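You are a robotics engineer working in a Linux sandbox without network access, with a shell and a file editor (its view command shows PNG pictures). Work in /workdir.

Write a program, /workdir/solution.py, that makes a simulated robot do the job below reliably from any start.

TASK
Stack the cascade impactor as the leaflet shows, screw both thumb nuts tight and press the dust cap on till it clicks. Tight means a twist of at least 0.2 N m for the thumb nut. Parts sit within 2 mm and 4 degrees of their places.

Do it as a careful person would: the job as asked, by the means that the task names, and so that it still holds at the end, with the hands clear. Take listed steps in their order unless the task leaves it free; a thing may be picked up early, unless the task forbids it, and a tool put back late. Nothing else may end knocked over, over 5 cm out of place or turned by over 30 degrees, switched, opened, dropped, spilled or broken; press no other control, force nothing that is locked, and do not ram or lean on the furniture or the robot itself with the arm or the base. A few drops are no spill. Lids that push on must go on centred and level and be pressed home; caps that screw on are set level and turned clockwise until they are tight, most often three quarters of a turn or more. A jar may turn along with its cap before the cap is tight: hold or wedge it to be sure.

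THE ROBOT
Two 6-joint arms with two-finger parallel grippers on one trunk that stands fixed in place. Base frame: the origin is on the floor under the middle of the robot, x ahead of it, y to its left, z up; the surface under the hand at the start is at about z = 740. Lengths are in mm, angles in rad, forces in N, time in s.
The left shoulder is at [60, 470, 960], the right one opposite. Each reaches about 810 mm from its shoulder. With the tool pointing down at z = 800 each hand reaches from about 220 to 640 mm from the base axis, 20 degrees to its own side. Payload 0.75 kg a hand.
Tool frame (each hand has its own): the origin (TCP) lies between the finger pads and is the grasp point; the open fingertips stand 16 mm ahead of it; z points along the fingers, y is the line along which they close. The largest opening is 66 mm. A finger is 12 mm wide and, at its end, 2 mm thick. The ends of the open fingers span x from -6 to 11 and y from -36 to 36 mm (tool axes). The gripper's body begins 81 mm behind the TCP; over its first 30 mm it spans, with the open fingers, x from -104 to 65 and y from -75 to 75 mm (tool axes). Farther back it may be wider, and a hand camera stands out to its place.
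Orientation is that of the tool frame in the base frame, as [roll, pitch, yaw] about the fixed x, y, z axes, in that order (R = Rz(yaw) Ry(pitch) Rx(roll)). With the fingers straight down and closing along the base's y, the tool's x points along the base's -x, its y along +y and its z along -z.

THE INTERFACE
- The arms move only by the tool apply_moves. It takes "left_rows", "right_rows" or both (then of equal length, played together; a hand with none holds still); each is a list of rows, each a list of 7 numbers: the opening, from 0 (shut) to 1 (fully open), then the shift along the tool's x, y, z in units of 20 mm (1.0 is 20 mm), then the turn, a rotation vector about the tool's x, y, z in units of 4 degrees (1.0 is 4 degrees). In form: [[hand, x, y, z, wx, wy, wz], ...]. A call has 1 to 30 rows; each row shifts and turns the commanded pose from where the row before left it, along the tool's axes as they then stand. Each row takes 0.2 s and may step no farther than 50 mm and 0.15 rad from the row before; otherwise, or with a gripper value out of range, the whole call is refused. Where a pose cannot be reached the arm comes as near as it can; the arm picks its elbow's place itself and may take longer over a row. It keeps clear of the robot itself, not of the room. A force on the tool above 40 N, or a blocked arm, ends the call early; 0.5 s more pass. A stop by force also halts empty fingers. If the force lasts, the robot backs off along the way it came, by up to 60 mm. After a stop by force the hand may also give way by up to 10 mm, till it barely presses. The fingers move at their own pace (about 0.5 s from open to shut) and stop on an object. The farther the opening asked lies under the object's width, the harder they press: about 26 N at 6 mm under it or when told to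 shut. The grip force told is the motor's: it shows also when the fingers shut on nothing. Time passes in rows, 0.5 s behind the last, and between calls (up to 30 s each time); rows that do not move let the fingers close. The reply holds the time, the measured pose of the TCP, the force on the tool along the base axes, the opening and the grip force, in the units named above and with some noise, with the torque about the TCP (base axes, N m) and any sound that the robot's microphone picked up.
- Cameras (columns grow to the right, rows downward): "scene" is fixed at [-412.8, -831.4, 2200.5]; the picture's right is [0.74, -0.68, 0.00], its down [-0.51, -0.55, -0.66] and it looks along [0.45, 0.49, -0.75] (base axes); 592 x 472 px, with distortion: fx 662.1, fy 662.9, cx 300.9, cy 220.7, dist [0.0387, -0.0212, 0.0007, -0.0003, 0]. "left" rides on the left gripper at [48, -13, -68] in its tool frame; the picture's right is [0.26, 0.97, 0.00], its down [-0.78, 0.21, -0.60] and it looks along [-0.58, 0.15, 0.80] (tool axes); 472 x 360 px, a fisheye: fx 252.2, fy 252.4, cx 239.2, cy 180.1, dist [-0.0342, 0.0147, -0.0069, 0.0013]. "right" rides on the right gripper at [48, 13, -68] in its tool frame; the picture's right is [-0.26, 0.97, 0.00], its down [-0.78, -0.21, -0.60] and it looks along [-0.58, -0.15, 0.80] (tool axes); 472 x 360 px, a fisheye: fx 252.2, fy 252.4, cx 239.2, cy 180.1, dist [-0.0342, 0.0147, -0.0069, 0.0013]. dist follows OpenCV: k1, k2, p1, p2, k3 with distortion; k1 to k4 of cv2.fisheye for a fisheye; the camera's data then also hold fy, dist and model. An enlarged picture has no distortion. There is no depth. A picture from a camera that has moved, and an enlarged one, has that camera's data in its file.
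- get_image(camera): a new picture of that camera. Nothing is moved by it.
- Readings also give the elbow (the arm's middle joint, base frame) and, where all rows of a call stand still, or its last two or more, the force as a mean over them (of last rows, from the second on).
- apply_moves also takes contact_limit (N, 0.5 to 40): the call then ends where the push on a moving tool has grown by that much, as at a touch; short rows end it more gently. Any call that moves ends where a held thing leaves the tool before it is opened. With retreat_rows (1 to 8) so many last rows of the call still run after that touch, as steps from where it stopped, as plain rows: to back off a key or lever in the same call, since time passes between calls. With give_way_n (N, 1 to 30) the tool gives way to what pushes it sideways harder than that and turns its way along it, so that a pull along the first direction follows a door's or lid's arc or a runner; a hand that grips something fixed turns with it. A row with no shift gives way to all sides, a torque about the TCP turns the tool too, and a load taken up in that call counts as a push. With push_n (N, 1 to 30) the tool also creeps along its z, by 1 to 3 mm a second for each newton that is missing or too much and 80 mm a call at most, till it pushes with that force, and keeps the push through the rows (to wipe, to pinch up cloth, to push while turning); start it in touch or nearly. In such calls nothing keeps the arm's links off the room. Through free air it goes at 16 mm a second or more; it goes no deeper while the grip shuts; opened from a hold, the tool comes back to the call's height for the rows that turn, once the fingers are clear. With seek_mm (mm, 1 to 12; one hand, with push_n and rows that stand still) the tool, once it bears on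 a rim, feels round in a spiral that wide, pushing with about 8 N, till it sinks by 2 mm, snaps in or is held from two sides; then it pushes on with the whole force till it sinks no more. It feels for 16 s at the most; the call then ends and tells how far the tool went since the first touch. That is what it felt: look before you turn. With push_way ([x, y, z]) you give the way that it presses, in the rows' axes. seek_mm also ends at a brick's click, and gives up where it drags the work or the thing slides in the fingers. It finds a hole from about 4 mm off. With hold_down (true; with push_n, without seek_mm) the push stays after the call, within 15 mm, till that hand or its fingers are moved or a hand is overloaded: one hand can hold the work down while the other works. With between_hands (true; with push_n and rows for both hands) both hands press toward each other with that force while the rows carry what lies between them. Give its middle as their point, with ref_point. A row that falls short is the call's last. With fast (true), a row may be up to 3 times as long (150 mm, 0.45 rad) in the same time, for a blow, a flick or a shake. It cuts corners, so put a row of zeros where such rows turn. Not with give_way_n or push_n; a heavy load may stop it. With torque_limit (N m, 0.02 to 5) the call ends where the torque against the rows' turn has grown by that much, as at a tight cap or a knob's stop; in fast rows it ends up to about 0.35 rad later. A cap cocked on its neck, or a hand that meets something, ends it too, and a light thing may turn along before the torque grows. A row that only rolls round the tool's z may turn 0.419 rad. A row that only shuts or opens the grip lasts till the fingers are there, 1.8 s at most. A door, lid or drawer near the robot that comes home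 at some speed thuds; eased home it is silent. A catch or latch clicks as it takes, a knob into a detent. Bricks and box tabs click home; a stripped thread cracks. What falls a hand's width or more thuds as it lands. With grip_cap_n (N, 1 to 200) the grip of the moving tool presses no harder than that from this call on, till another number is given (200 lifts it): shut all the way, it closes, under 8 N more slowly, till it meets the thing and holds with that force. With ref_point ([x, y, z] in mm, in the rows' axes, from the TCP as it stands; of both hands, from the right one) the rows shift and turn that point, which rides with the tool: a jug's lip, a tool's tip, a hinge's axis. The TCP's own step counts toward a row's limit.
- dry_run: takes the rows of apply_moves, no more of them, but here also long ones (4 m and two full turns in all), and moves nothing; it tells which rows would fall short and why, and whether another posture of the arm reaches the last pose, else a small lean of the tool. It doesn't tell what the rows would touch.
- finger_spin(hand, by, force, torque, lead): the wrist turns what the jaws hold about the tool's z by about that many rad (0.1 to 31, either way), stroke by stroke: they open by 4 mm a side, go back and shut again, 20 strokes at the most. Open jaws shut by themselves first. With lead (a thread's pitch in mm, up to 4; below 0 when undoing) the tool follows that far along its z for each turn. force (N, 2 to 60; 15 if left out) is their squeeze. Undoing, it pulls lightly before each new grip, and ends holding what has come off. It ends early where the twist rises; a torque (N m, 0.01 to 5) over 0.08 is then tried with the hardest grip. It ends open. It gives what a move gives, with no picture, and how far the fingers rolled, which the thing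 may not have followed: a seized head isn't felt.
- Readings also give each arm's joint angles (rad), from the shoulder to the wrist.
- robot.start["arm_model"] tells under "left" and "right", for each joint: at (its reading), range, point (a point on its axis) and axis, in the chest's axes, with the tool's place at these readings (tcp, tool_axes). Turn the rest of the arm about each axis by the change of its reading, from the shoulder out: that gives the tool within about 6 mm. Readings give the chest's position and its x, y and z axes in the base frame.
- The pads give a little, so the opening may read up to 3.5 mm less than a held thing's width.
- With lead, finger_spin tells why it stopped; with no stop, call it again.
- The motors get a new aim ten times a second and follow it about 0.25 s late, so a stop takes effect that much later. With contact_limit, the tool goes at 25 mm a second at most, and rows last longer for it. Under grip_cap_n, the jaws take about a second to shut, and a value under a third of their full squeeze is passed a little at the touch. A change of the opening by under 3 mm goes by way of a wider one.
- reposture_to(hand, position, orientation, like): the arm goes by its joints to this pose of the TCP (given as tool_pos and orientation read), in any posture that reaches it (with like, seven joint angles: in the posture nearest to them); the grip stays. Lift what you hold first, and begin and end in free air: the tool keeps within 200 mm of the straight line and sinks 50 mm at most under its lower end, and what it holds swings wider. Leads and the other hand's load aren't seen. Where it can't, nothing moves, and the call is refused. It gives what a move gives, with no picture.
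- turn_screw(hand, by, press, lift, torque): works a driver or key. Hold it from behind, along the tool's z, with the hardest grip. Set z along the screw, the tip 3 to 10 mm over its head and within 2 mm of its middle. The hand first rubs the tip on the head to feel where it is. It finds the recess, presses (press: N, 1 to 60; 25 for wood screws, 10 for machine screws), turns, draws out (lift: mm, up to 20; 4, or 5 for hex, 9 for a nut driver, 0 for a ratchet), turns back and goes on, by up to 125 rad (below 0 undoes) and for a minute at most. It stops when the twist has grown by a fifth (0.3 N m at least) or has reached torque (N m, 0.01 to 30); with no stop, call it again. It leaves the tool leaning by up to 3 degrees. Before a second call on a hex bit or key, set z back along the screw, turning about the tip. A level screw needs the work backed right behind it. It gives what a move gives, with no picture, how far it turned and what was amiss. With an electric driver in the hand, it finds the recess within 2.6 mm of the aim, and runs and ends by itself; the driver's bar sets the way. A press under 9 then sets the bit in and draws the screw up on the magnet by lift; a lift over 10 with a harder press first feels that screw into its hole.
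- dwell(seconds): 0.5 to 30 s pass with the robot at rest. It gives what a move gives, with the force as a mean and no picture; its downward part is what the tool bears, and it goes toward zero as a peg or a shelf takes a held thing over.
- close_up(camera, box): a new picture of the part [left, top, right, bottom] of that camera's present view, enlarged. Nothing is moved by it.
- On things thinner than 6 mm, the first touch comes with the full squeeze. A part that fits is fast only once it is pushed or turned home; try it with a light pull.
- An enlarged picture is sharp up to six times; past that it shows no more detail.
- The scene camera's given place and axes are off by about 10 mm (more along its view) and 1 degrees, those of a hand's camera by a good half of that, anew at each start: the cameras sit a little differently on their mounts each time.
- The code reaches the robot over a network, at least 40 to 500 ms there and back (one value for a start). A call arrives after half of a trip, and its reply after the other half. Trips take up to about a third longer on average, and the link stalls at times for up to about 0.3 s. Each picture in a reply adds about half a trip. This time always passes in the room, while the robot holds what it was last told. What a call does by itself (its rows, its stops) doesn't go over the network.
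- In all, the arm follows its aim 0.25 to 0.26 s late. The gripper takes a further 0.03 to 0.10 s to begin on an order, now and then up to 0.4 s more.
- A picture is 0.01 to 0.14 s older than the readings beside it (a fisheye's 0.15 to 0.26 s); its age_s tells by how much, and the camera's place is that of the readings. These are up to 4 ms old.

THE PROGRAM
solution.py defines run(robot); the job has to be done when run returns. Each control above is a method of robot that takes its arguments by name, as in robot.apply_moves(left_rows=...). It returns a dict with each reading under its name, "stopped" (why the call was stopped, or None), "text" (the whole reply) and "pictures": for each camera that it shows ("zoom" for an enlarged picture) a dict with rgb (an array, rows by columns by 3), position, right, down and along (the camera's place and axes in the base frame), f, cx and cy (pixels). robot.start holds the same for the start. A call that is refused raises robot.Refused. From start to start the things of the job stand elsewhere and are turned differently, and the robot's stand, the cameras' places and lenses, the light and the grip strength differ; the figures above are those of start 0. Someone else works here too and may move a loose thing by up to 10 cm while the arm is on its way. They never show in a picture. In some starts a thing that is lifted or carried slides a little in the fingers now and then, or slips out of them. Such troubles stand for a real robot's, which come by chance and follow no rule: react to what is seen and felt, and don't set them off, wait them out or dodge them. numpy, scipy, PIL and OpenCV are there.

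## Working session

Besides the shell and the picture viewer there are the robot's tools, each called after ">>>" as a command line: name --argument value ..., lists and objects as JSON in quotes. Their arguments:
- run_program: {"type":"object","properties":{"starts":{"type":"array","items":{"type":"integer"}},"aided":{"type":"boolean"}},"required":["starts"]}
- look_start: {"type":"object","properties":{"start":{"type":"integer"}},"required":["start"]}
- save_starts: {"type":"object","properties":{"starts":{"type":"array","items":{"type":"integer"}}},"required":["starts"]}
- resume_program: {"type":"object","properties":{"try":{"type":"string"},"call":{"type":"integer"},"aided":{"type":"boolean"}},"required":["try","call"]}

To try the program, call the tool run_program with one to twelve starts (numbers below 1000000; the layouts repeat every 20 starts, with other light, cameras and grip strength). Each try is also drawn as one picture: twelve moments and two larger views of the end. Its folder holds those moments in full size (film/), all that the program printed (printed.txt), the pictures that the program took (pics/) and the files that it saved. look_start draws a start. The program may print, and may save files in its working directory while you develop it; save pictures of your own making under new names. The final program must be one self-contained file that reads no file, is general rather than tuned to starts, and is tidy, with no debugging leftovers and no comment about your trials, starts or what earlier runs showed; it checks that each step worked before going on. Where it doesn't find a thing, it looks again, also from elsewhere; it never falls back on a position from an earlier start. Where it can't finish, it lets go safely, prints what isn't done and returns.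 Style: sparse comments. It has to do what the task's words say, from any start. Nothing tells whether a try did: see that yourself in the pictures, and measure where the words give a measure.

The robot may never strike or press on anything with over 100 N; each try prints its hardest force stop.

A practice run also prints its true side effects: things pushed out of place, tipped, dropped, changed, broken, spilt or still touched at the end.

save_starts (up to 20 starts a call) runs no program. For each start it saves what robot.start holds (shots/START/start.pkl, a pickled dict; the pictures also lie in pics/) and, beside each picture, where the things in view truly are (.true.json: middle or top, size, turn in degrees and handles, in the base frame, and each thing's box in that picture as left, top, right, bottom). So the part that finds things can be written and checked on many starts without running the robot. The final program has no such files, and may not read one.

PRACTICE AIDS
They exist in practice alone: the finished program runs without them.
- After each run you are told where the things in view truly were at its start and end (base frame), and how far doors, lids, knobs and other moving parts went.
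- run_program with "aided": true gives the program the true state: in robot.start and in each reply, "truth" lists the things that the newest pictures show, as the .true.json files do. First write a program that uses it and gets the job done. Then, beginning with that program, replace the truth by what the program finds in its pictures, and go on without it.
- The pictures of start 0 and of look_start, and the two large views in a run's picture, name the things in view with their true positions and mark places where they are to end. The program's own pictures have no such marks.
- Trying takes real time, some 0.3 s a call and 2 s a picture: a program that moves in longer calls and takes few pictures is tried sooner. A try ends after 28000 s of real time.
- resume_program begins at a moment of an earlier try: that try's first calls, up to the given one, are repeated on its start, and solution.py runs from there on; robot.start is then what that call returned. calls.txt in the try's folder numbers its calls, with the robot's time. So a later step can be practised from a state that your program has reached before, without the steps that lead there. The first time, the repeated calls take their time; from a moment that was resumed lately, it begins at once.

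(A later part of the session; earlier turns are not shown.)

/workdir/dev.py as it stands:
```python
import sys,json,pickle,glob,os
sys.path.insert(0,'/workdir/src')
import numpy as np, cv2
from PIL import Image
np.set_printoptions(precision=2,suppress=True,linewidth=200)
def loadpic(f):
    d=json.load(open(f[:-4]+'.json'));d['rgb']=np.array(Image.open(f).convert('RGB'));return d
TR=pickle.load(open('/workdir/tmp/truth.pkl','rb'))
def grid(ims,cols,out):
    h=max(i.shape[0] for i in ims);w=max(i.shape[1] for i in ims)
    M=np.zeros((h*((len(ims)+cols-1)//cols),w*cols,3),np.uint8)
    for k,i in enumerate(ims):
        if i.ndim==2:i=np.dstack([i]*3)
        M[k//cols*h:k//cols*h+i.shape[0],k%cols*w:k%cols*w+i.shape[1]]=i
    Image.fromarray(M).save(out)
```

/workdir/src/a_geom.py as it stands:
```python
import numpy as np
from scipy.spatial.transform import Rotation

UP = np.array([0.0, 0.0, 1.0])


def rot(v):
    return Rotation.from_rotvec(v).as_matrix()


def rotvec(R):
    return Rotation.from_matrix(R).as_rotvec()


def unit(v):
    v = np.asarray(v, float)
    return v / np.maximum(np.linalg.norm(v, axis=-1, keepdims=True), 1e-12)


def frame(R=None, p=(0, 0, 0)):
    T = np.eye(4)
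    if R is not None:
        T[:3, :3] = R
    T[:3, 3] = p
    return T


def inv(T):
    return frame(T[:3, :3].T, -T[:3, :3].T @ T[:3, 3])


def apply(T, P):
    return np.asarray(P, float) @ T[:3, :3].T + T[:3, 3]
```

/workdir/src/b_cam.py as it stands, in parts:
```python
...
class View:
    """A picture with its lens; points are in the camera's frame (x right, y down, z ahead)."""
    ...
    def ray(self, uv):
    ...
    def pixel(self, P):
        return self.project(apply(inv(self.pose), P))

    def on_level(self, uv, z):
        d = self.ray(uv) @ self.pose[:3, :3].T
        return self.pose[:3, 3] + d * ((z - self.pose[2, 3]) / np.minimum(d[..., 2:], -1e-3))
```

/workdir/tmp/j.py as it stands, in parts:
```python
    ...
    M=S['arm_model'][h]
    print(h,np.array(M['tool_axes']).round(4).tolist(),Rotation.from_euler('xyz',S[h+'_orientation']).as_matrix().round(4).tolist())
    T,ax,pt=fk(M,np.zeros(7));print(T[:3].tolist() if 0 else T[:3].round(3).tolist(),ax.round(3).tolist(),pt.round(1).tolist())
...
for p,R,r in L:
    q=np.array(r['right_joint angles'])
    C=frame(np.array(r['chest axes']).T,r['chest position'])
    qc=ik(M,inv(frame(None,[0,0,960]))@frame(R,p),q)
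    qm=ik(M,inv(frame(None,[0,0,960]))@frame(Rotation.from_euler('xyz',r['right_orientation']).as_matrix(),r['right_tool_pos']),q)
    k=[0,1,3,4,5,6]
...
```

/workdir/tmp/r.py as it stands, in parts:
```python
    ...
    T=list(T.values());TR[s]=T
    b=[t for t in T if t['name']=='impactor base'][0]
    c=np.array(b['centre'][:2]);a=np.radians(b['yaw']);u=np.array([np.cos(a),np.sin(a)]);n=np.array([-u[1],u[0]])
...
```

```bash
cd /workdir
cat > src/c_kin.py <<'E'
from a_geom import *

UPPER_ARM, FOREARM, HAND_LENGTH = np.array([59.5, 0.0, 300.0]), 300.0, 199.8
Q_LOW = np.array([-3.05, -1.81, 0.035, -3.05, -1.83, -3.05])
Q_HIGH = np.array([3.05, 1.22, 3.10, 3.05, 2.19, 3.05])
SHOULDER = {'left': np.array([60.0, 470.0, 960.0]), 'right': np.array([60.0, -470.0, 960.0])}


def rot_y(a):
    c, s = np.cos(a), np.sin(a)
    return np.array([[c, 0, s], [0, 1, 0], [-s, 0, c]])


def rot_z(a):
    c, s = np.cos(a), np.sin(a)
    return np.array([[c, -s, 0], [s, c, 0], [0, 0, 1]])


def leaning(heading, lean):
    """Tool axes with the fingers pointing `lean` off straight down, toward `heading`."""
    return rot_z(heading) @ rot_y(np.pi - lean)


def forward(side, q):
    R = rot_z(q[0]) @ rot_y(q[1])
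    elbow = SHOULDER[side] + R @ UPPER_ARM
    R = R @ rot_y(q[2])
    wrist = elbow + FOREARM * R[:, 2]
    R = R @ rot_z(q[3]) @ rot_y(q[4]) @ rot_z(q[5])
    return frame(R, wrist + HAND_LENGTH * R[:, 2])


def elbow_of(side, q):
    return SHOULDER[side] + rot_z(q[0]) @ rot_y(q[1]) @ UPPER_ARM


def inverse(side, T, near=None, margin=0.0):
    """Joint angles for a tool pose (nearest to `near` if given), or None if out of reach."""
    w = T[:3, 3] - HAND_LENGTH * T[:3, 2] - SHOULDER[side]
    d, upper = np.linalg.norm(w), np.linalg.norm(UPPER_ARM)
    if not 120 < d < upper + FOREARM - 0.5 - 100 * margin:
        return None
    line = np.arctan2(np.hypot(w[0], w[1]), w[2])
    q0 = np.arctan2(w[1], w[0])
    q1 = line - np.arccos((upper**2 + d**2 - FOREARM**2) / (2 * upper * d)) - np.arctan2(UPPER_ARM[0], UPPER_ARM[2])
    pitch = line + np.arccos((FOREARM**2 + d**2 - upper**2) / (2 * FOREARM * d))
    M = (rot_z(q0) @ rot_y(pitch)).T @ T[:3, :3]
    q = np.array([q0, q1, pitch - q1, np.arctan2(M[1, 2], M[0, 2]),
                  np.arccos(np.clip(M[2, 2], -1, 1)), np.arctan2(M[2, 1], -M[2, 0])])
    options = [q]
    if near is not None:
        options.append(q * [1, 1, 1, 1, -1, 1] - np.pi * np.sign(q) * [0, 0, 0, 1, 0, 1])
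        options = [min(options, key=lambda o: np.abs(o - near).sum())]
    q = options[0]
    return q if np.all(q > Q_LOW + margin) and np.all(q < Q_HIGH - margin) else None
E
cat > solution.py <<'E'
import sys;sys.path.insert(0,'/workdir/src')
import pickle,time
from c_kin import *
np.set_printoptions(precision=1,suppress=True,linewidth=200)
LOG=[]
def pose(r,h):
    return frame(Rotation.from_euler('xyz',r[h+'_orientation']).as_matrix(),r[h+'_tool_pos'])
def joints(r,h):
    q=np.array(r[h+'_joint angles'])[[0,1,3,4,5,6]]
    return q*([-1,1,1,-1,1,-1] if h=='left' else 1)
def run(robot):
    rng=np.random.default_rng(1)
    cmd={h:pose(robot.start,h) for h in SHOULDER}
    qc={h:inverse(h,cmd[h]) for h in SHOULDER}
    base=[t for t in robot.start['truth'] if t['name']=='impactor base'][0]['centre']
    def go(h,q,g=1.0):
        n=1
        while 1:
            Ts=[cmd[h]]+[forward(h,qc[h]+(q-qc[h])*(i+1)/n) for i in range(n)]
            D=[inv(a)@b for a,b in zip(Ts,Ts[1:])]
            if all(np.linalg.norm(d[:3,3])<45 and np.linalg.norm(rotvec(d[:3,:3]))<0.14 for d in D):break
            n+=1
        rows=[[g,*map(float,d[:3,3]/20),*map(float,rotvec(d[:3,:3])/np.radians(4))] for d in D]
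        for i in range(0,n,30):
            r=robot.apply_moves(**{h+'_rows':rows[i:i+30]})
        cmd[h]=Ts[-1];qc[h]=q
        return r
    for h in ('left','right'):
        s=1 if h=='left' else -1
        T=frame(leaning(-s*0.2,0.0),[300,s*400,1000])
        r=robot.reposture_to(hand=h,position=T[:3,3].tolist(),orientation=Rotation.from_matrix(T[:3,:3]).as_euler('xyz').tolist())
        cmd[h]=T;qc[h]=inverse(h,T)
        print('reposture',(joints(r,h)-qc[h])*1000,[l for l in r['text'].split('\n') if not l.startswith(('left_','right_','chest'))])
    print(robot.dry_run(right_rows=[[1,0,0,0,0,0,0],[1,-30,0,0,0,0,0]])['text'])
    for h in ('left','right'):
        s=1 if h=='left' else -1
        home=qc[h].copy()
        k=0
        while k<22:
            low=k>=10
            p=np.array([rng.uniform(270,450),base[1]+s*(rng.uniform(200,380) if k>=9 else rng.uniform(-30,300)),rng.uniform(850,920) if low else rng.uniform(1000,1030)])
            d=p-SHOULDER[h]
            T=frame(leaning(np.arctan2(d[1],d[0])+rng.uniform(-0.9,0.9)-s*0.5*low,rng.uniform(0,0.7) if low else rng.uniform(-0.4,0.15))@rot_z(rng.uniform(-0.4,0.4)),p)
            q=inverse(h,T,margin=0.1)
            if q is None or q[4]<0.35 or abs(q[3])>1.8: continue
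            r=go(h,q,g=[1,0.75,0.4,0][k%4])
            t=time.time();pic=robot.get_image(camera=h)['pictures'][h]
            qm=inverse(h,pose(r,h),joints(r,h))
            print(h,k,(qm-q)*1000,r['stopped'],round(time.time()-t,1),file=open('out.txt','a'))
            LOG.append(dict(h=h,qc=q,q=qm,r={k:v for k,v in r.items() if k not in('truth','pictures')},pic=pic))
            k+=1
        for b in ([160,120,320,240],[0,0,160,120],[0,0,472,360]):
            t=time.time()
            z=robot.close_up(camera=h,box=b)['pictures']['zoom']
            print(b,{k:(v if k!='rgb' else v.shape) for k,v in z.items()},pic['along'],time.time()-t,file=open('out.txt','a'))
        go(h,home)
    pickle.dump(LOG,open('log.pkl','wb'))
E
```

```text
(no output)
```

>>> run_program --starts '[13,18]' --aided true

```text
start 13: the program ran to its end; ended at 96 s after 99 calls; force stops 0; side effects: none; picture: runs/004_start13/film.png
truly, at the start (base frame, mm): impactor base middle [410.0, 20.0, 834.0], turned -90.0 degrees; filter holder middle [447.0, -222.0, 748.0], turned 15.0 degrees; collection plate middle [335.0, -272.0, 748.0], turned 35.0 degrees; jet stage middle [529.0, 314.0, 749.0], turned -139.0 degrees; collection plate middle [418.0, 238.0, 748.0], turned -135.0 degrees; jet stage middle [285.0, -121.0, 749.0], turned 81.0 degrees; collection plate middle [391.0, 157.0, 748.0], turned 6.0 degrees; jet stage middle [282.0, 240.0, 749.0], turned 23.0 degrees; collection plate middle [369.0, 333.0, 748.0], turned -74.0 degrees; jet stage middle [440.0, -105.0, 749.0], turned 164.0 degrees; inlet cone middle [462.0, 154.0, 767.0], turned -99.0 degrees; yoke bar middle [292.0, 11.0, 744.0], turned -59.0 degrees; thumb nut middle [488.0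, -11.0, 747.0], turned -38.0 degrees; thumb nut middle [380.0, -134.0, 747.0], turned 88.0 degrees; dust cap middle [313.0, -346.0, 748.0], turned -77.0 degrees; leaflet middle [583.0, 20.0, 888.0], turned -90.0 degrees
truly, at the end (base frame, mm): impactor base middle [410.0, 20.0, 834.0], turned -90.0 degrees; filter holder middle [447.0, -222.0, 748.0], turned 15.0 degrees; collection plate middle [335.0, -272.0, 748.0], turned 35.0 degrees; jet stage middle [529.0, 314.0, 749.0], turned -139.0 degrees; collection plate middle [418.0, 238.0, 748.0], turned -135.0 degrees; jet stage middle [285.0, -121.0, 749.0], turned 81.0 degrees; collection plate middle [391.0, 157.0, 748.0], turned 6.0 degrees; jet stage middle [282.0, 240.0, 749.0], turned 23.0 degrees; collection plate middle [369.0, 333.0, 748.0], turned -74.0 degrees; jet stage middle [440.0, -105.0, 749.0], turned 164.0 degrees; inlet cone middle [462.0, 154.0, 767.0], turned -99.0 degrees; yoke bar middle [292.0, 11.0, 744.0], turned -59.0 degrees; thumb nut middle [488.0, -11.0, 747.0], turned -38.0 degrees; thumb nut middle [380.0, -134.0, 747.0], turned 88.0 degrees; dust cap middle [313.0, -346.0, 748.0], turned -77.0 degrees
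reposture [-2.2 14.9  0.9 -0.   1.6 -5.2] ['time_s: 1.3']
reposture [ 6.2 14.9 -1.1 -3.   5.6  9.2] ['time_s: 3.2']
right hand would fall short: row 2 (row 2: the arm is stretched; short by 293.0 mm and 0.0 rad; no clear posture reaches the last pose from here)

start 18: the program ran to its end; ended at 101 s after 99 calls; force stops 0; side effects: none; picture: runs/004_start18/film.png
truly, at the start (base frame, mm): impactor base middle [517.0, 1.0, 834.0], turned -87.0 degrees; filter holder middle [451.0, -358.0, 748.0], turned 164.0 degrees; collection plate middle [529.0, -340.0, 748.0], turned -18.0 degrees; jet stage middle [538.0, 128.0, 749.0], turned -36.0 degrees; collection plate middle [539.0, 393.0, 748.0], turned -98.0 degrees; jet stage middle [473.0, -122.0, 749.0], turned -44.0 degrees; collection plate middle [371.0, 168.0, 748.0], turned 81.0 degrees; jet stage middle [358.0, 309.0, 749.0], turned 90.0 degrees; collection plate middle [452.0, 215.0, 748.0], turned 15.0 degrees; jet stage middle [563.0, -190.0, 749.0], turned 58.0 degrees; inlet cone middle [578.0, 309.0, 767.0], turned -175.0 degrees; yoke bar middle [394.0, 48.0, 744.0], turned -111.0 degrees; thumb nut middle [361.0, -152.0, 747.0], turned 155.0 degrees; thumb nut middle [340.0, -285.0, 747.0], turned 158.0 degrees; dust cap middle [454.0, -198.0, 748.0], turned -89.0 degrees; leaflet middle [683.0, 20.0, 888.0], turned -90.0 degrees
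truly, at the end (base frame, mm): impactor base middle [517.0, 1.0, 834.0], turned -87.0 degrees; filter holder middle [451.0, -358.0, 748.0], turned 164.0 degrees; collection plate middle [529.0, -340.0, 748.0], turned -18.0 degrees; jet stage middle [538.0, 128.0, 749.0], turned -36.0 degrees; collection plate middle [539.0, 393.0, 748.0], turned -98.0 degrees; jet stage middle [473.0, -122.0, 749.0], turned -44.0 degrees; collection plate middle [371.0, 168.0, 748.0], turned 81.0 degrees; jet stage middle [358.0, 309.0, 749.0], turned 90.0 degrees; collection plate middle [452.0, 215.0, 748.0], turned 15.0 degrees; jet stage middle [563.0, -190.0, 749.0], turned 58.0 degrees; inlet cone middle [578.0, 309.0, 767.0], turned -175.0 degrees; yoke bar middle [394.0, 48.0, 744.0], turned -111.0 degrees; thumb nut middle [361.0, -152.0, 747.0], turned 155.0 degrees; thumb nut middle [340.0, -285.0, 747.0], turned 158.0 degrees; dust cap middle [454.0, -198.0, 748.0], turned -89.0 degrees; head stand middle [335.0, 770.0, 788.0], turned 0.0 degrees
reposture [-6.2 14.9 -1.1 -0.   3.6 -5.2] ['time_s: 1.4']
reposture [ 2.2 18.9 -3.1  3.   5.6  2.2] ['time_s: 3.1']
right hand would fall short: row 2 (row 2: the arm is stretched; short by 293.0 mm and 0.0 rad; no clear posture reaches the last pose from here)
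```

```bash
cd /workdir; cat runs/*_start13/out.txt | cut -c1-330; head -22 runs/*_start18/out.txt
```

```text
left 0 [-0.8 -3.3 22.4  4.9 -5.8 -0.2] None 1.1
left 1 [ 0.1 10.2  9.5 -1.9  2.1 -5.7] None 1.1
left 2 [-3.7 27.   2.1  0.4 -7.5  6.1] None 0.7
left 3 [ 0.1 21.5 -7.4 -0.2  9.2  0.1] None 0.9
left 4 [-5.5 18.4  4.8 -1.6 -5.5 -6.3] None 0.9
left 5 [-1.7 31.9 -6.2  2.7  8.8 -3.9] None 1.1
left 6 [-1.3 13.7  3.3  6.   3.8  3.3] None 0.7
left 7 [-6.1 26.1 -3.4  7.   0.4  5.1] None 0.8
left 8 [-2.1 -0.3 26.8 -5.4 -1.   4.8] None 0.7
left 9 [ -3.4  28.5 -13.5   0.3  13.6  -2.1] None 0.8
left 10 [-5.3 21.6 -8.4 -2.4 11.2 -3.8] None 0.9
left 11 [-4.4  3.  16.3  8.4 -8.5 -7.1] None 0.9
left 12 [-3.6 19.4  1.2 11.1  2.6  0.2] None 0.8
left 13 [ 1.6  3.  15.6 -4.6 -3.7  7.7] None 0.6
left 14 [ 3.1 10.7 -3.2 -2.4  5.8 -1.3] None 0.6
left 15 [-0.4 17.8 -4.7 -9.7  7.1 16.8] None 0.9
left 16 [-4.4  4.7 15.7  7.3 -9.8 -7.8] None 0.6
left 17 [-0.5  4.1 16.6  1.1 -5.2 -9.9] None 0.7
left 18 [ 4.  26.7 -3.9  2.4  7.6  8.8] None 0.8
left 19 [-0.9 21.8  0.2 -3.2 -8.8  4.7] None 0.6
left 20 [ 2.7 -0.8  2.5  2.2  1.3 -5.8] None 0.7
left 21 [-5.2  2.5 11.4  0.9 11.4  0.3] None 0.9
[160, 120, 320, 240] {'position': array([371.5, 385.6, 943. ]), 'right': array([0.4, 0.9, 0. ]), 'down': array([ 0.5, -0.2,  0.9]), 'along': array([ 0.8, -0.3, -0.5]), 'f': 700.5, 'cx': 233.2, 'cy': 236.1, 'age_s': 0.236, 'rgb': (472, 472, 3)} [ 0.8 -0.3 -0.5] 0.6072766780853271
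[0, 0, 160, 120] {'position': array([371.6, 385.6, 943. ]), 'right': array([0.4, 0.9, 0. ]), 'down': array([ 0.5, -0.2,  0.9]), 'along': array([ 0.8, -0.3, -0.5]), 'f': 249.5, 'cx': 534.9, 'cy': 534.9, 'age_s': 0.246, 'rgb': (472, 472, 3)} [ 0.8 -0.3 -0.5] 0.6377573013305664
[0, 0, 472, 360] {'position': array([371.6, 385.6, 943. ]), 'right': array([0.4, 0.9, 0. ]), 'down': array([ 0.5, -0.2,  0.9]), 'along': array([ 0.8, -0.3, -0.5]), 'f': 110.1, 'cx': 235.8, 'cy': 235.8, 'age_s': 0.245, 'rgb': (472, 472, 3)} [ 0.8 -0.3 -0.5] 0.5945708751678467
right 0 [6.9 8.7 5.5 1.  3.6 8.9] None 0.7
right 1 [ 1.4 30.4 -4.9  3.7  7.8  5.2] None 1.0
right 2 [  0.3  -2.5  25.8   3.2 -10.   -6. ] None 0.6
right 3 [  1.2  38.  -10.8  -2.7  10.2  -5.3] None 0.7
right 4 [ 3.8 15.7  2.8  3.1  6.3  3.8] None 0.8
right 5 [ 0.7  9.4 11.4 -1.8  4.8 10.2] None 0.6
right 6 [ 5.9 11.5  3.9 -5.5 -6.4 -4.4] None 0.6
right 7 [ 0.2 14.9  7.7  4.3  0.4 -7.3] None 0.6
right 8 [-2.9 27.4  9.9  0.7 -3.9 -0.2] None 0.8
right 9 [ 2.5 14.7  6.7  1.5 -6.4  6. ] None 0.6
right 10 [ 3.8  6.  -7.2 -8.5 11.3  5.7] None 0.6
right 11 [ 7.2  8.5 -3.5 -5.   5.3  9. ] None 1.0
right 12 [-0.5  2.9  0.7 -8.4  9.4  1.1] None 0.6
right 13 [  3.4  -0.3  13.7 -12.9  -6.7   8.2] None 0.8
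right 14 [-3.  23.9 -2.8  5.9 -2.2 -6.2] None 0.9
right 15 [-1.3 12.5 13.6 -7.5 -4.4 -5.4] None 0.7
right 16 [ -0.4   6.1   2.4   5.  -11.8  -7.9] None 0.6
right 17 [-1.5 18.1  1.6 -7.3 -3.3  8.7] None 1.0
right 18 [ -2.5  -6.8  24.  -13.1  -3.    3.6] None 0.8
right 19 [-2.7 22.9 -2.6 -1.2  3.5 -4. ] None 0.8
right 20 [-0.9  4.9  8.5  7.2  9.  -6.9] None 0.8
right 21 [ 1.5  5.6 -0.2 -5.  -4.3  2.7] None 0.7
[160, 120, 320, 240] {'position': array([ 354.8, -361.9,  887.8]), 'right': array([-0.8,  0.5,  0.3]), 'down': array([0.5, 0.3, 0.9]), 'along': array([ 0.3,  0.8, -0.4]), 'f': 700.5, 'cx': 233.2, 'cy': 236.1, 'age_s': 0.188, 'rgb': (472, 472, 3)} [ 0.3  0.8 -0.4] 0.5773875713348389
[0, 0, 160, 120] {'position': array([ 354.7, -361.7,  887.8]), 'right': array([-0.8,  0.5,  0.3]), 'down': array([0.5, 0.3, 0.9]), 'along': array([ 0.3,  0.8, -0.4]), 'f': 249.5, 'cx': 534.9, 'cy': 534.9, 'age_s': 0.188, 'rgb': (472, 472, 3)} [ 0.3  0.8 -0.4] 0.47858238220214844
[0, 0, 472, 360] {'position': array([ 354.7, -361.7,  887.8]), 'right': array([-0.8,  0.5,  0.3]), 'down': array([0.5, 0.3, 0.9]), 'along': array([ 0.3,  0.8, -0.4]), 'f': 110.1, 'cx': 235.8, 'cy': 235.8, 'age_s': 0.198, 'rgb': (472, 472, 3)} [ 0.3  0.8 -0.4] 0.5435051918029785
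left 0 [ 9.   0.5 19.2  3.7 -5.1 12.4] None 0.9
left 1 [ 3.8 11.3  7.4 -1.3  0.9 -2.8] None 1.0
left 2 [-6.6 28.4  2.3 -1.9 -9.1  4.9] None 0.6
left 3 [ 1.2 -0.2 25.5 -2.5 -8.9 -6.3] None 0.8
left 4 [  8.    9.   13.1  -0.5 -10.5   4. ] None 0.8
left 5 [-1.2 23.2  1.6  2.7  1.7 -5.5] None 0.8
left 6 [-3.7 22.1  1.   3.3 -3.7  4.2] None 0.7
left 7 [ 4.4 17.5  0.9 -4.6  2.5  8.4] None 0.6
left 8 [-9.8 28.8 -7.9  8.5 -2.2 -8.6] None 0.7
left 9 [-7.1 26.6  7.6 -2.7 -1.8 -6. ] None 0.8
left 10 [-9.2 21.2  2.5  9.6  0.3 -8.6] None 0.9
left 11 [  0.9   2.2  21.5  -4.  -10.    2.3] None 0.7
left 12 [ 1.1 12.3 -2.4  1.8  2.6 -8.9] None 0.8
left 13 [-1.  16.6 -9.8  5.6 16.1 -6. ] None 0.8
left 14 [ -2.3  -6.3  29.    5.3 -13.9  -3.4] None 0.6
left 15 [ 0.9  9.1  8.9 -2.3 -4.  -6.6] None 1.1
left 16 [ 1.7 27.9 -3.5  2.8  2.6  0.8] None 0.6
left 17 [-12.6  29.8   3.8  -0.6 -16.5  -3.8] None 0.6
left 18 [ -3.8   1.    4.8   0.7   0.6 -12.9] None 0.8
left 19 [ 2.2  7.7 17.7 -6.  -3.4 15.6] None 0.6
left 20 [ 0.3 12.3  1.3  6.  -3.  -0.5] None 0.6
left 21 [-7.5 19.6 -5.5 -0.3  7.1 -3.2] None 0.7
```

```bash
cd /workdir; python3 - <<'E'
from dev import *
L=pickle.load(open('runs/004_start13/log.pkl','rb'));M=pickle.load(open('runs/004_start18/log.pkl','rb'))
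grid([L[i]['pic']['rgb'] for i in (0,1,2,3,11,14,33,36)]+[M[i]['pic']['rgb'] for i in (5,15,26,39)],4,'tmp/a.png')
print([l['r'][l['h']+'_finger_gap'] for l in L[:8]])
E
```

```text
[66.0, 49.9, 26.0, 0.0, 66.0, 49.9, 26.0, 0.0]
```

View /workdir/tmp/a.png

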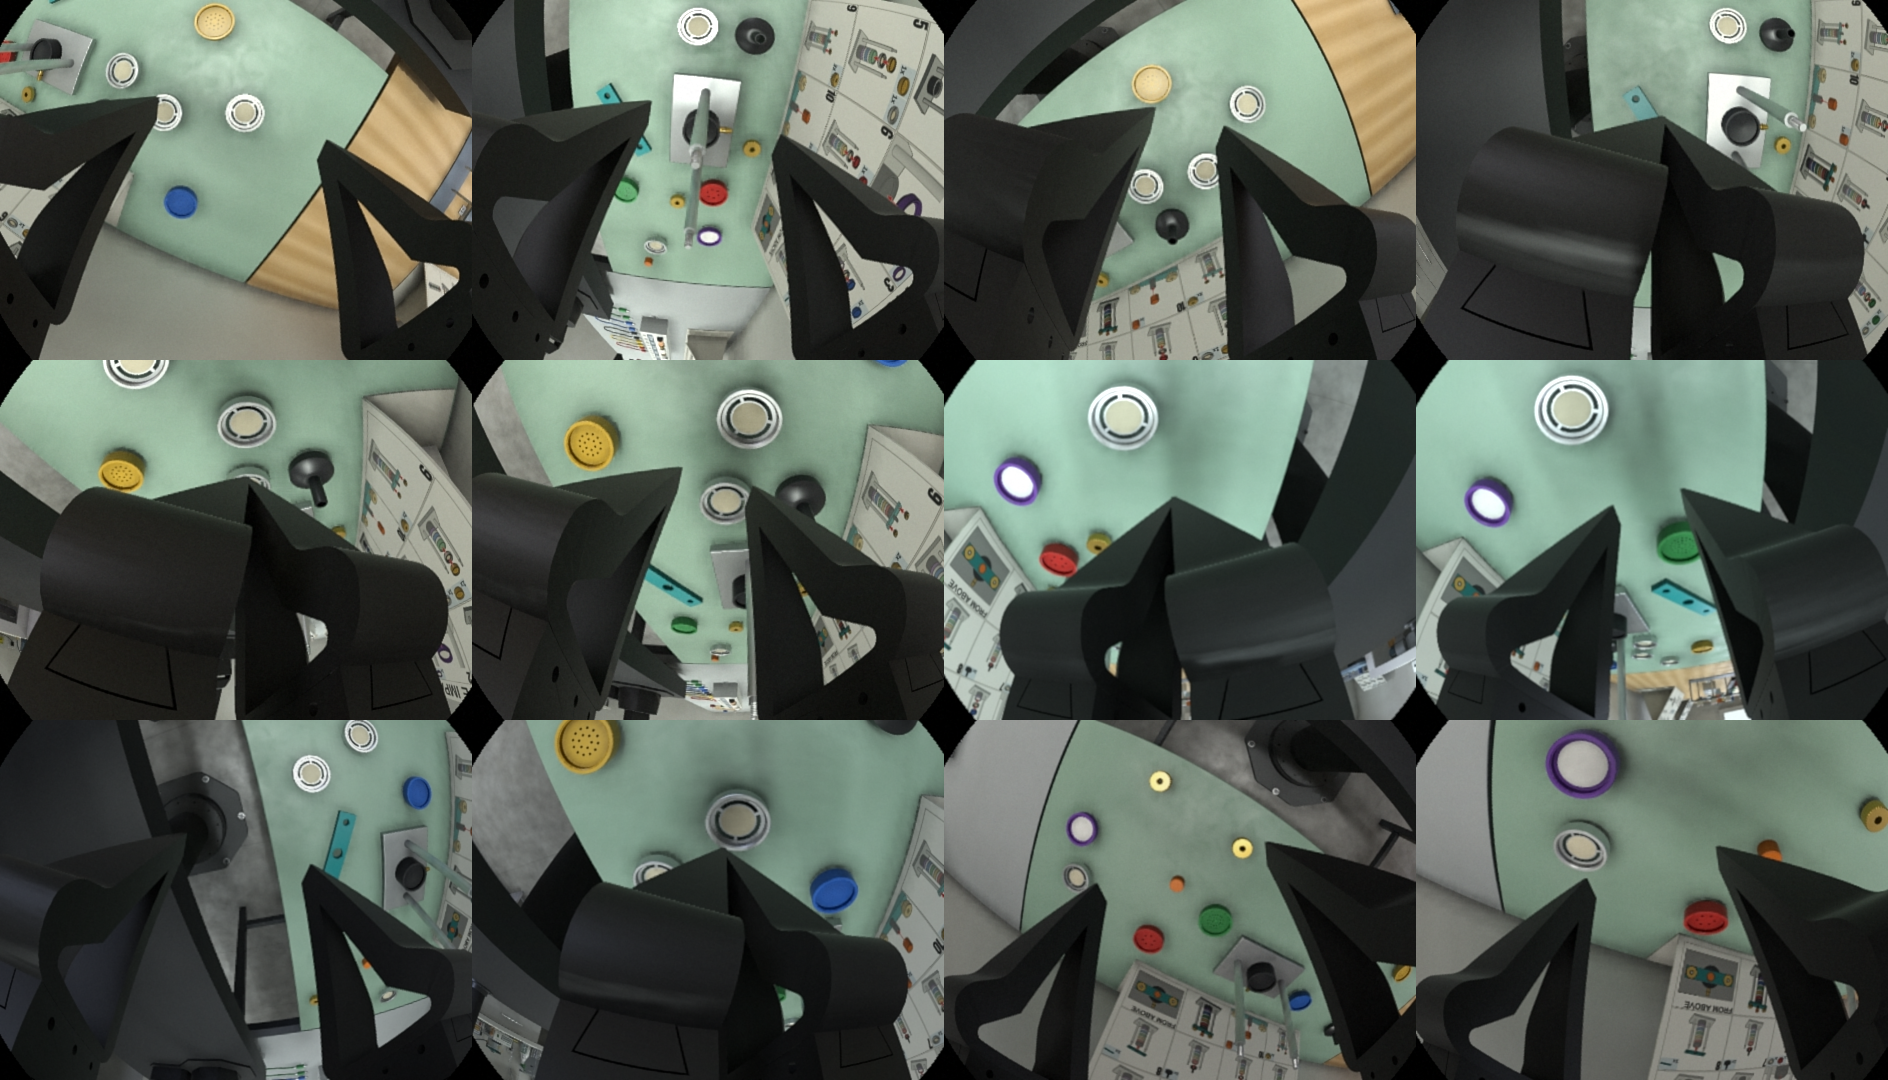

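```bash
cd /workdir
cat > tmp/h.py <<'E'
import sys;sys.path.insert(0,'/workdir')
from dev import *
from b_cam import *
from scipy.optimize import minimize
from scipy.ndimage import map_coordinates
def tens(v):
    I=cv2.GaussianBlur(np.log(v.rgb.astype(np.float32)+25),(0,0),1.0)
    gx=cv2.Sobel(I,-1,1,0)/8;gy=cv2.Sobel(I,-1,0,1)/8
    a=(gx*gx-gy*gy).sum(-1);b=2*(gx*gy).sum(-1);m=(gx*gx+gy*gy).sum(-1)
    k=1/(np.sqrt(m)+1e-6)/(np.sqrt(m)+0.05)
    return a*k,b*k
t=np.linspace(0,2*np.pi,120,endpoint=False)
def score(v,AB,c,r,z):
    r=np.asarray(r,float)[...,None];z=np.asarray(z,float)[...,None]
    f=lambda t:v.pixel(np.stack(np.broadcast_arrays(c[0]+r*np.cos(t),c[1]+r*np.sin(t),c[2]+z+0*t),-1))
    u=f(t);d=unit(f(t+.01)-u)
    s=lambda A:map_coordinates(A,[u[...,1],u[...,0]],order=1)
    return -(s(AB[0])*(d[...,0]**2-d[...,1]**2)+s(AB[1])*2*d[...,0]*d[...,1]).mean(-1)
from scipy.ndimage import maximum_filter
for name,f,uv,true,r0,rmax,zmin in (('filter','008',(310,200),(582,-263,756),25,27,-18),('red','004',(299,165),(409,-191,759),25,27,-21),('green','004',(132,267),(328,-238,759),25,27,-21),('plate','005',(180,112),(284,121,756),25,27,-18),('plate','004',(481,147),(482,-192,756),25,27,-18),('nut','006',(196,210),(253,-321,755),4.2,15,-17),('cap','007',(281,208),(457,-386,755),10,12,-17),('cup','002',(275,135),(415,-28,776),25,28,-32)):
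    v=View(loadpic(f'runs/002_start8/pics/{f}_zoom.png'));AB=tens(v)
    D=np.linalg.norm(np.array(true)-v.pose[:3,3])
    C=lambda u:apply(v.pose,v.ray(u)*D)
    best=max(((score(v,AB,C(np.array(uv)+[i,j]),[r0-.3,r0,r0+.3],[0,0,0]).max(),i,j) for i in range(-5,6) for j in range(-6,7)))
    o=minimize(lambda x:-score(v,AB,C(x[:2]),x[2],0),[uv[0]+best[1],uv[1]+best[2],r0],method='Nelder-Mead',options=dict(initial_simplex=np.array([uv[0]+best[1],uv[1]+best[2],r0])+np.r_[np.zeros((1,3)),np.eye(3)*.3]))
    c=C(o.x[:2])
    R,Z=np.meshgrid(np.arange(2,rmax,.1),np.arange(3,zmin,-.1))
    S=score(v,AB,c,R,Z)
    pk=np.argwhere((S==maximum_filter(S,7))&(S>.12))
    pk=sorted(pk,key=lambda p:-S[tuple(p)])[:10]
    print(name,c.round(1),[(round(R[tuple(p)].item(),1),round(Z[tuple(p)].item(),1),round(S[tuple(p)].item(),2)) for p in pk])
v=View(loadpic('runs/002_start8/pics/001_zoom.png'))
def prof(v,true,pts):
    n=np.array(true,float)-v.pose[:3,3];n[2]=0;n=unit(n)
    d=v.ray(pts)@v.pose[:3,:3].T
    P=v.pose[:3,3]+d*(((np.array(true)-v.pose[:3,3])@n)/(d@n))[:,None]
    return np.c_[(P-true)@np.cross(n,UP),P[:,2]].round(1).tolist()
v=View(loadpic('runs/002_start8/pics/003_zoom.png'))
print(prof(v,(424,-74,929),[[449,207],[432,208],[466,208],[423,220],[474,220],[421,300],[470,300],[421,328],[470,328],[406,330],[484,330],[402,460],[481,460]]))
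v=View(loadpic('runs/002_start1/pics/007_zoom.png'))
P=v.on_level([[264,269],[376,289],[489,309],[251,269],[277,269],[356,289],[397,289],[237,234],[526,286],[227,293]],749);print(P, np.linalg.norm(P[0]-P[2]),np.linalg.norm(P[3]-P[4]),np.linalg.norm(P[5]-P[6]),np.linalg.norm(P[7]-P[8]))
E
python3 tmp/h.py
```

```text
filter [ 577.9 -267.6  744.2] [(24.9, -0.0, 0.59), (18.1, -5.3, 0.52), (20.5, -0.7, 0.5), (21.2, -1.2, 0.5), (16.9, -4.6, 0.47), (22.0, -1.8, 0.45), (18.1, -4.0, 0.44), (23.1, 1.0, 0.42), (15.1, -3.6, 0.41), (16.4, -2.9, 0.4)]
red [ 403.8 -193.4  751. ] [(25.1, -0.0, 0.78), (21.1, -0.9, 0.67), (22.4, -1.8, 0.63), (19.2, -3.9, 0.6), (22.8, 1.0, 0.6), (24.8, -18.9, 0.43), (26.0, -17.6, 0.4), (25.2, -13.2, 0.4), (24.3, -14.1, 0.4), (25.4, -3.3, 0.38)]
green [ 323.1 -240.9  751.9] [(25.3, -0.0, 0.72), (21.3, -0.8, 0.62), (22.8, -2.0, 0.59), (19.7, -4.0, 0.54), (22.9, 1.5, 0.48), (25.7, -17.9, 0.43), (18.2, -5.0, 0.4), (24.4, -19.3, 0.4), (24.8, -13.8, 0.39), (25.5, -13.0, 0.38)]
plate [275.5 121.  752.5] [(13.8, -4.7, 0.6), (12.6, -4.8, 0.57), (22.8, -1.0, 0.56), (21.8, 0.4, 0.55), (24.6, -0.0, 0.54), (23.1, 1.1, 0.54), (20.6, -0.7, 0.53), (23.9, 0.6, 0.52), (15.7, -3.9, 0.52), (14.4, -3.3, 0.49)]
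plate [ 477.9 -195.6  746.1] [(13.8, -4.8, 0.66), (14.4, -5.5, 0.62), (14.9, -3.1, 0.61), (22.1, 0.2, 0.59), (22.8, -1.1, 0.59), (24.4, -0.0, 0.57), (18.3, -3.3, 0.56), (15.8, -3.8, 0.56), (16.7, -4.2, 0.54), (20.6, -0.9, 0.54)]
nut [ 247.5 -324.   749.1] [(4.3, -0.0, 0.85), (13.6, -0.8, 0.43), (12.6, 0.1, 0.4), (7.0, -16.3, 0.33), (7.5, -15.9, 0.32), (8.4, -15.0, 0.32), (14.1, -13.5, 0.32), (12.9, -14.9, 0.31), (3.6, 0.7, 0.3), (3.2, 1.0, 0.3)]
cap [ 453.2 -391.8  745. ] [(10.1, -0.0, 0.75), (8.8, 1.2, 0.56), (10.0, -14.3, 0.47), (11.2, -13.2, 0.36), (2.0, -6.0, 0.26), (7.2, 2.5, 0.26), (7.5, -16.4, 0.23), (6.8, -16.9, 0.21), (5.7, -3.3, 0.15), (5.3, -3.6, 0.15)]
cup [408.5 -26.9 773.2] [(21.5, -1.9, 0.65), (24.3, -0.0, 0.61), (20.3, -1.2, 0.55), (17.0, -4.1, 0.48), (23.2, -0.8, 0.45), (22.7, 0.8, 0.38), (22.1, 1.0, 0.37), (21.6, -6.3, 0.35), (21.0, -5.9, 0.34), (2.0, -10.6, 0.33)]
[[0.6, 923.0], [-2.2, 922.8], [3.3, 922.8], [-3.6, 920.7], [4.7, 920.8], [-3.8, 907.3], [4.2, 907.4], [-3.8, 902.6], [4.2, 902.6], [-6.3, 902.2], [6.5, 902.3], [-6.8, 880.0], [6.2, 880.1]]
[[ 259.19  -75.15  749.  ]
 [ 262.88 -123.9   749.  ]
 [ 266.66 -172.85  749.  ]
 [ 257.78  -69.73  749.  ]
 [ 260.59  -80.57  749.  ]
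 [ 260.72 -115.59  749.  ]
 [ 265.14 -132.63  749.  ]
 [ 271.02  -60.01  749.  ]
 [ 280.31 -185.97  749.  ]
 [ 245.15  -62.4   749.  ]] 97.98508202379143 11.19134038699392 17.609089150384346 126.30415005028306
```

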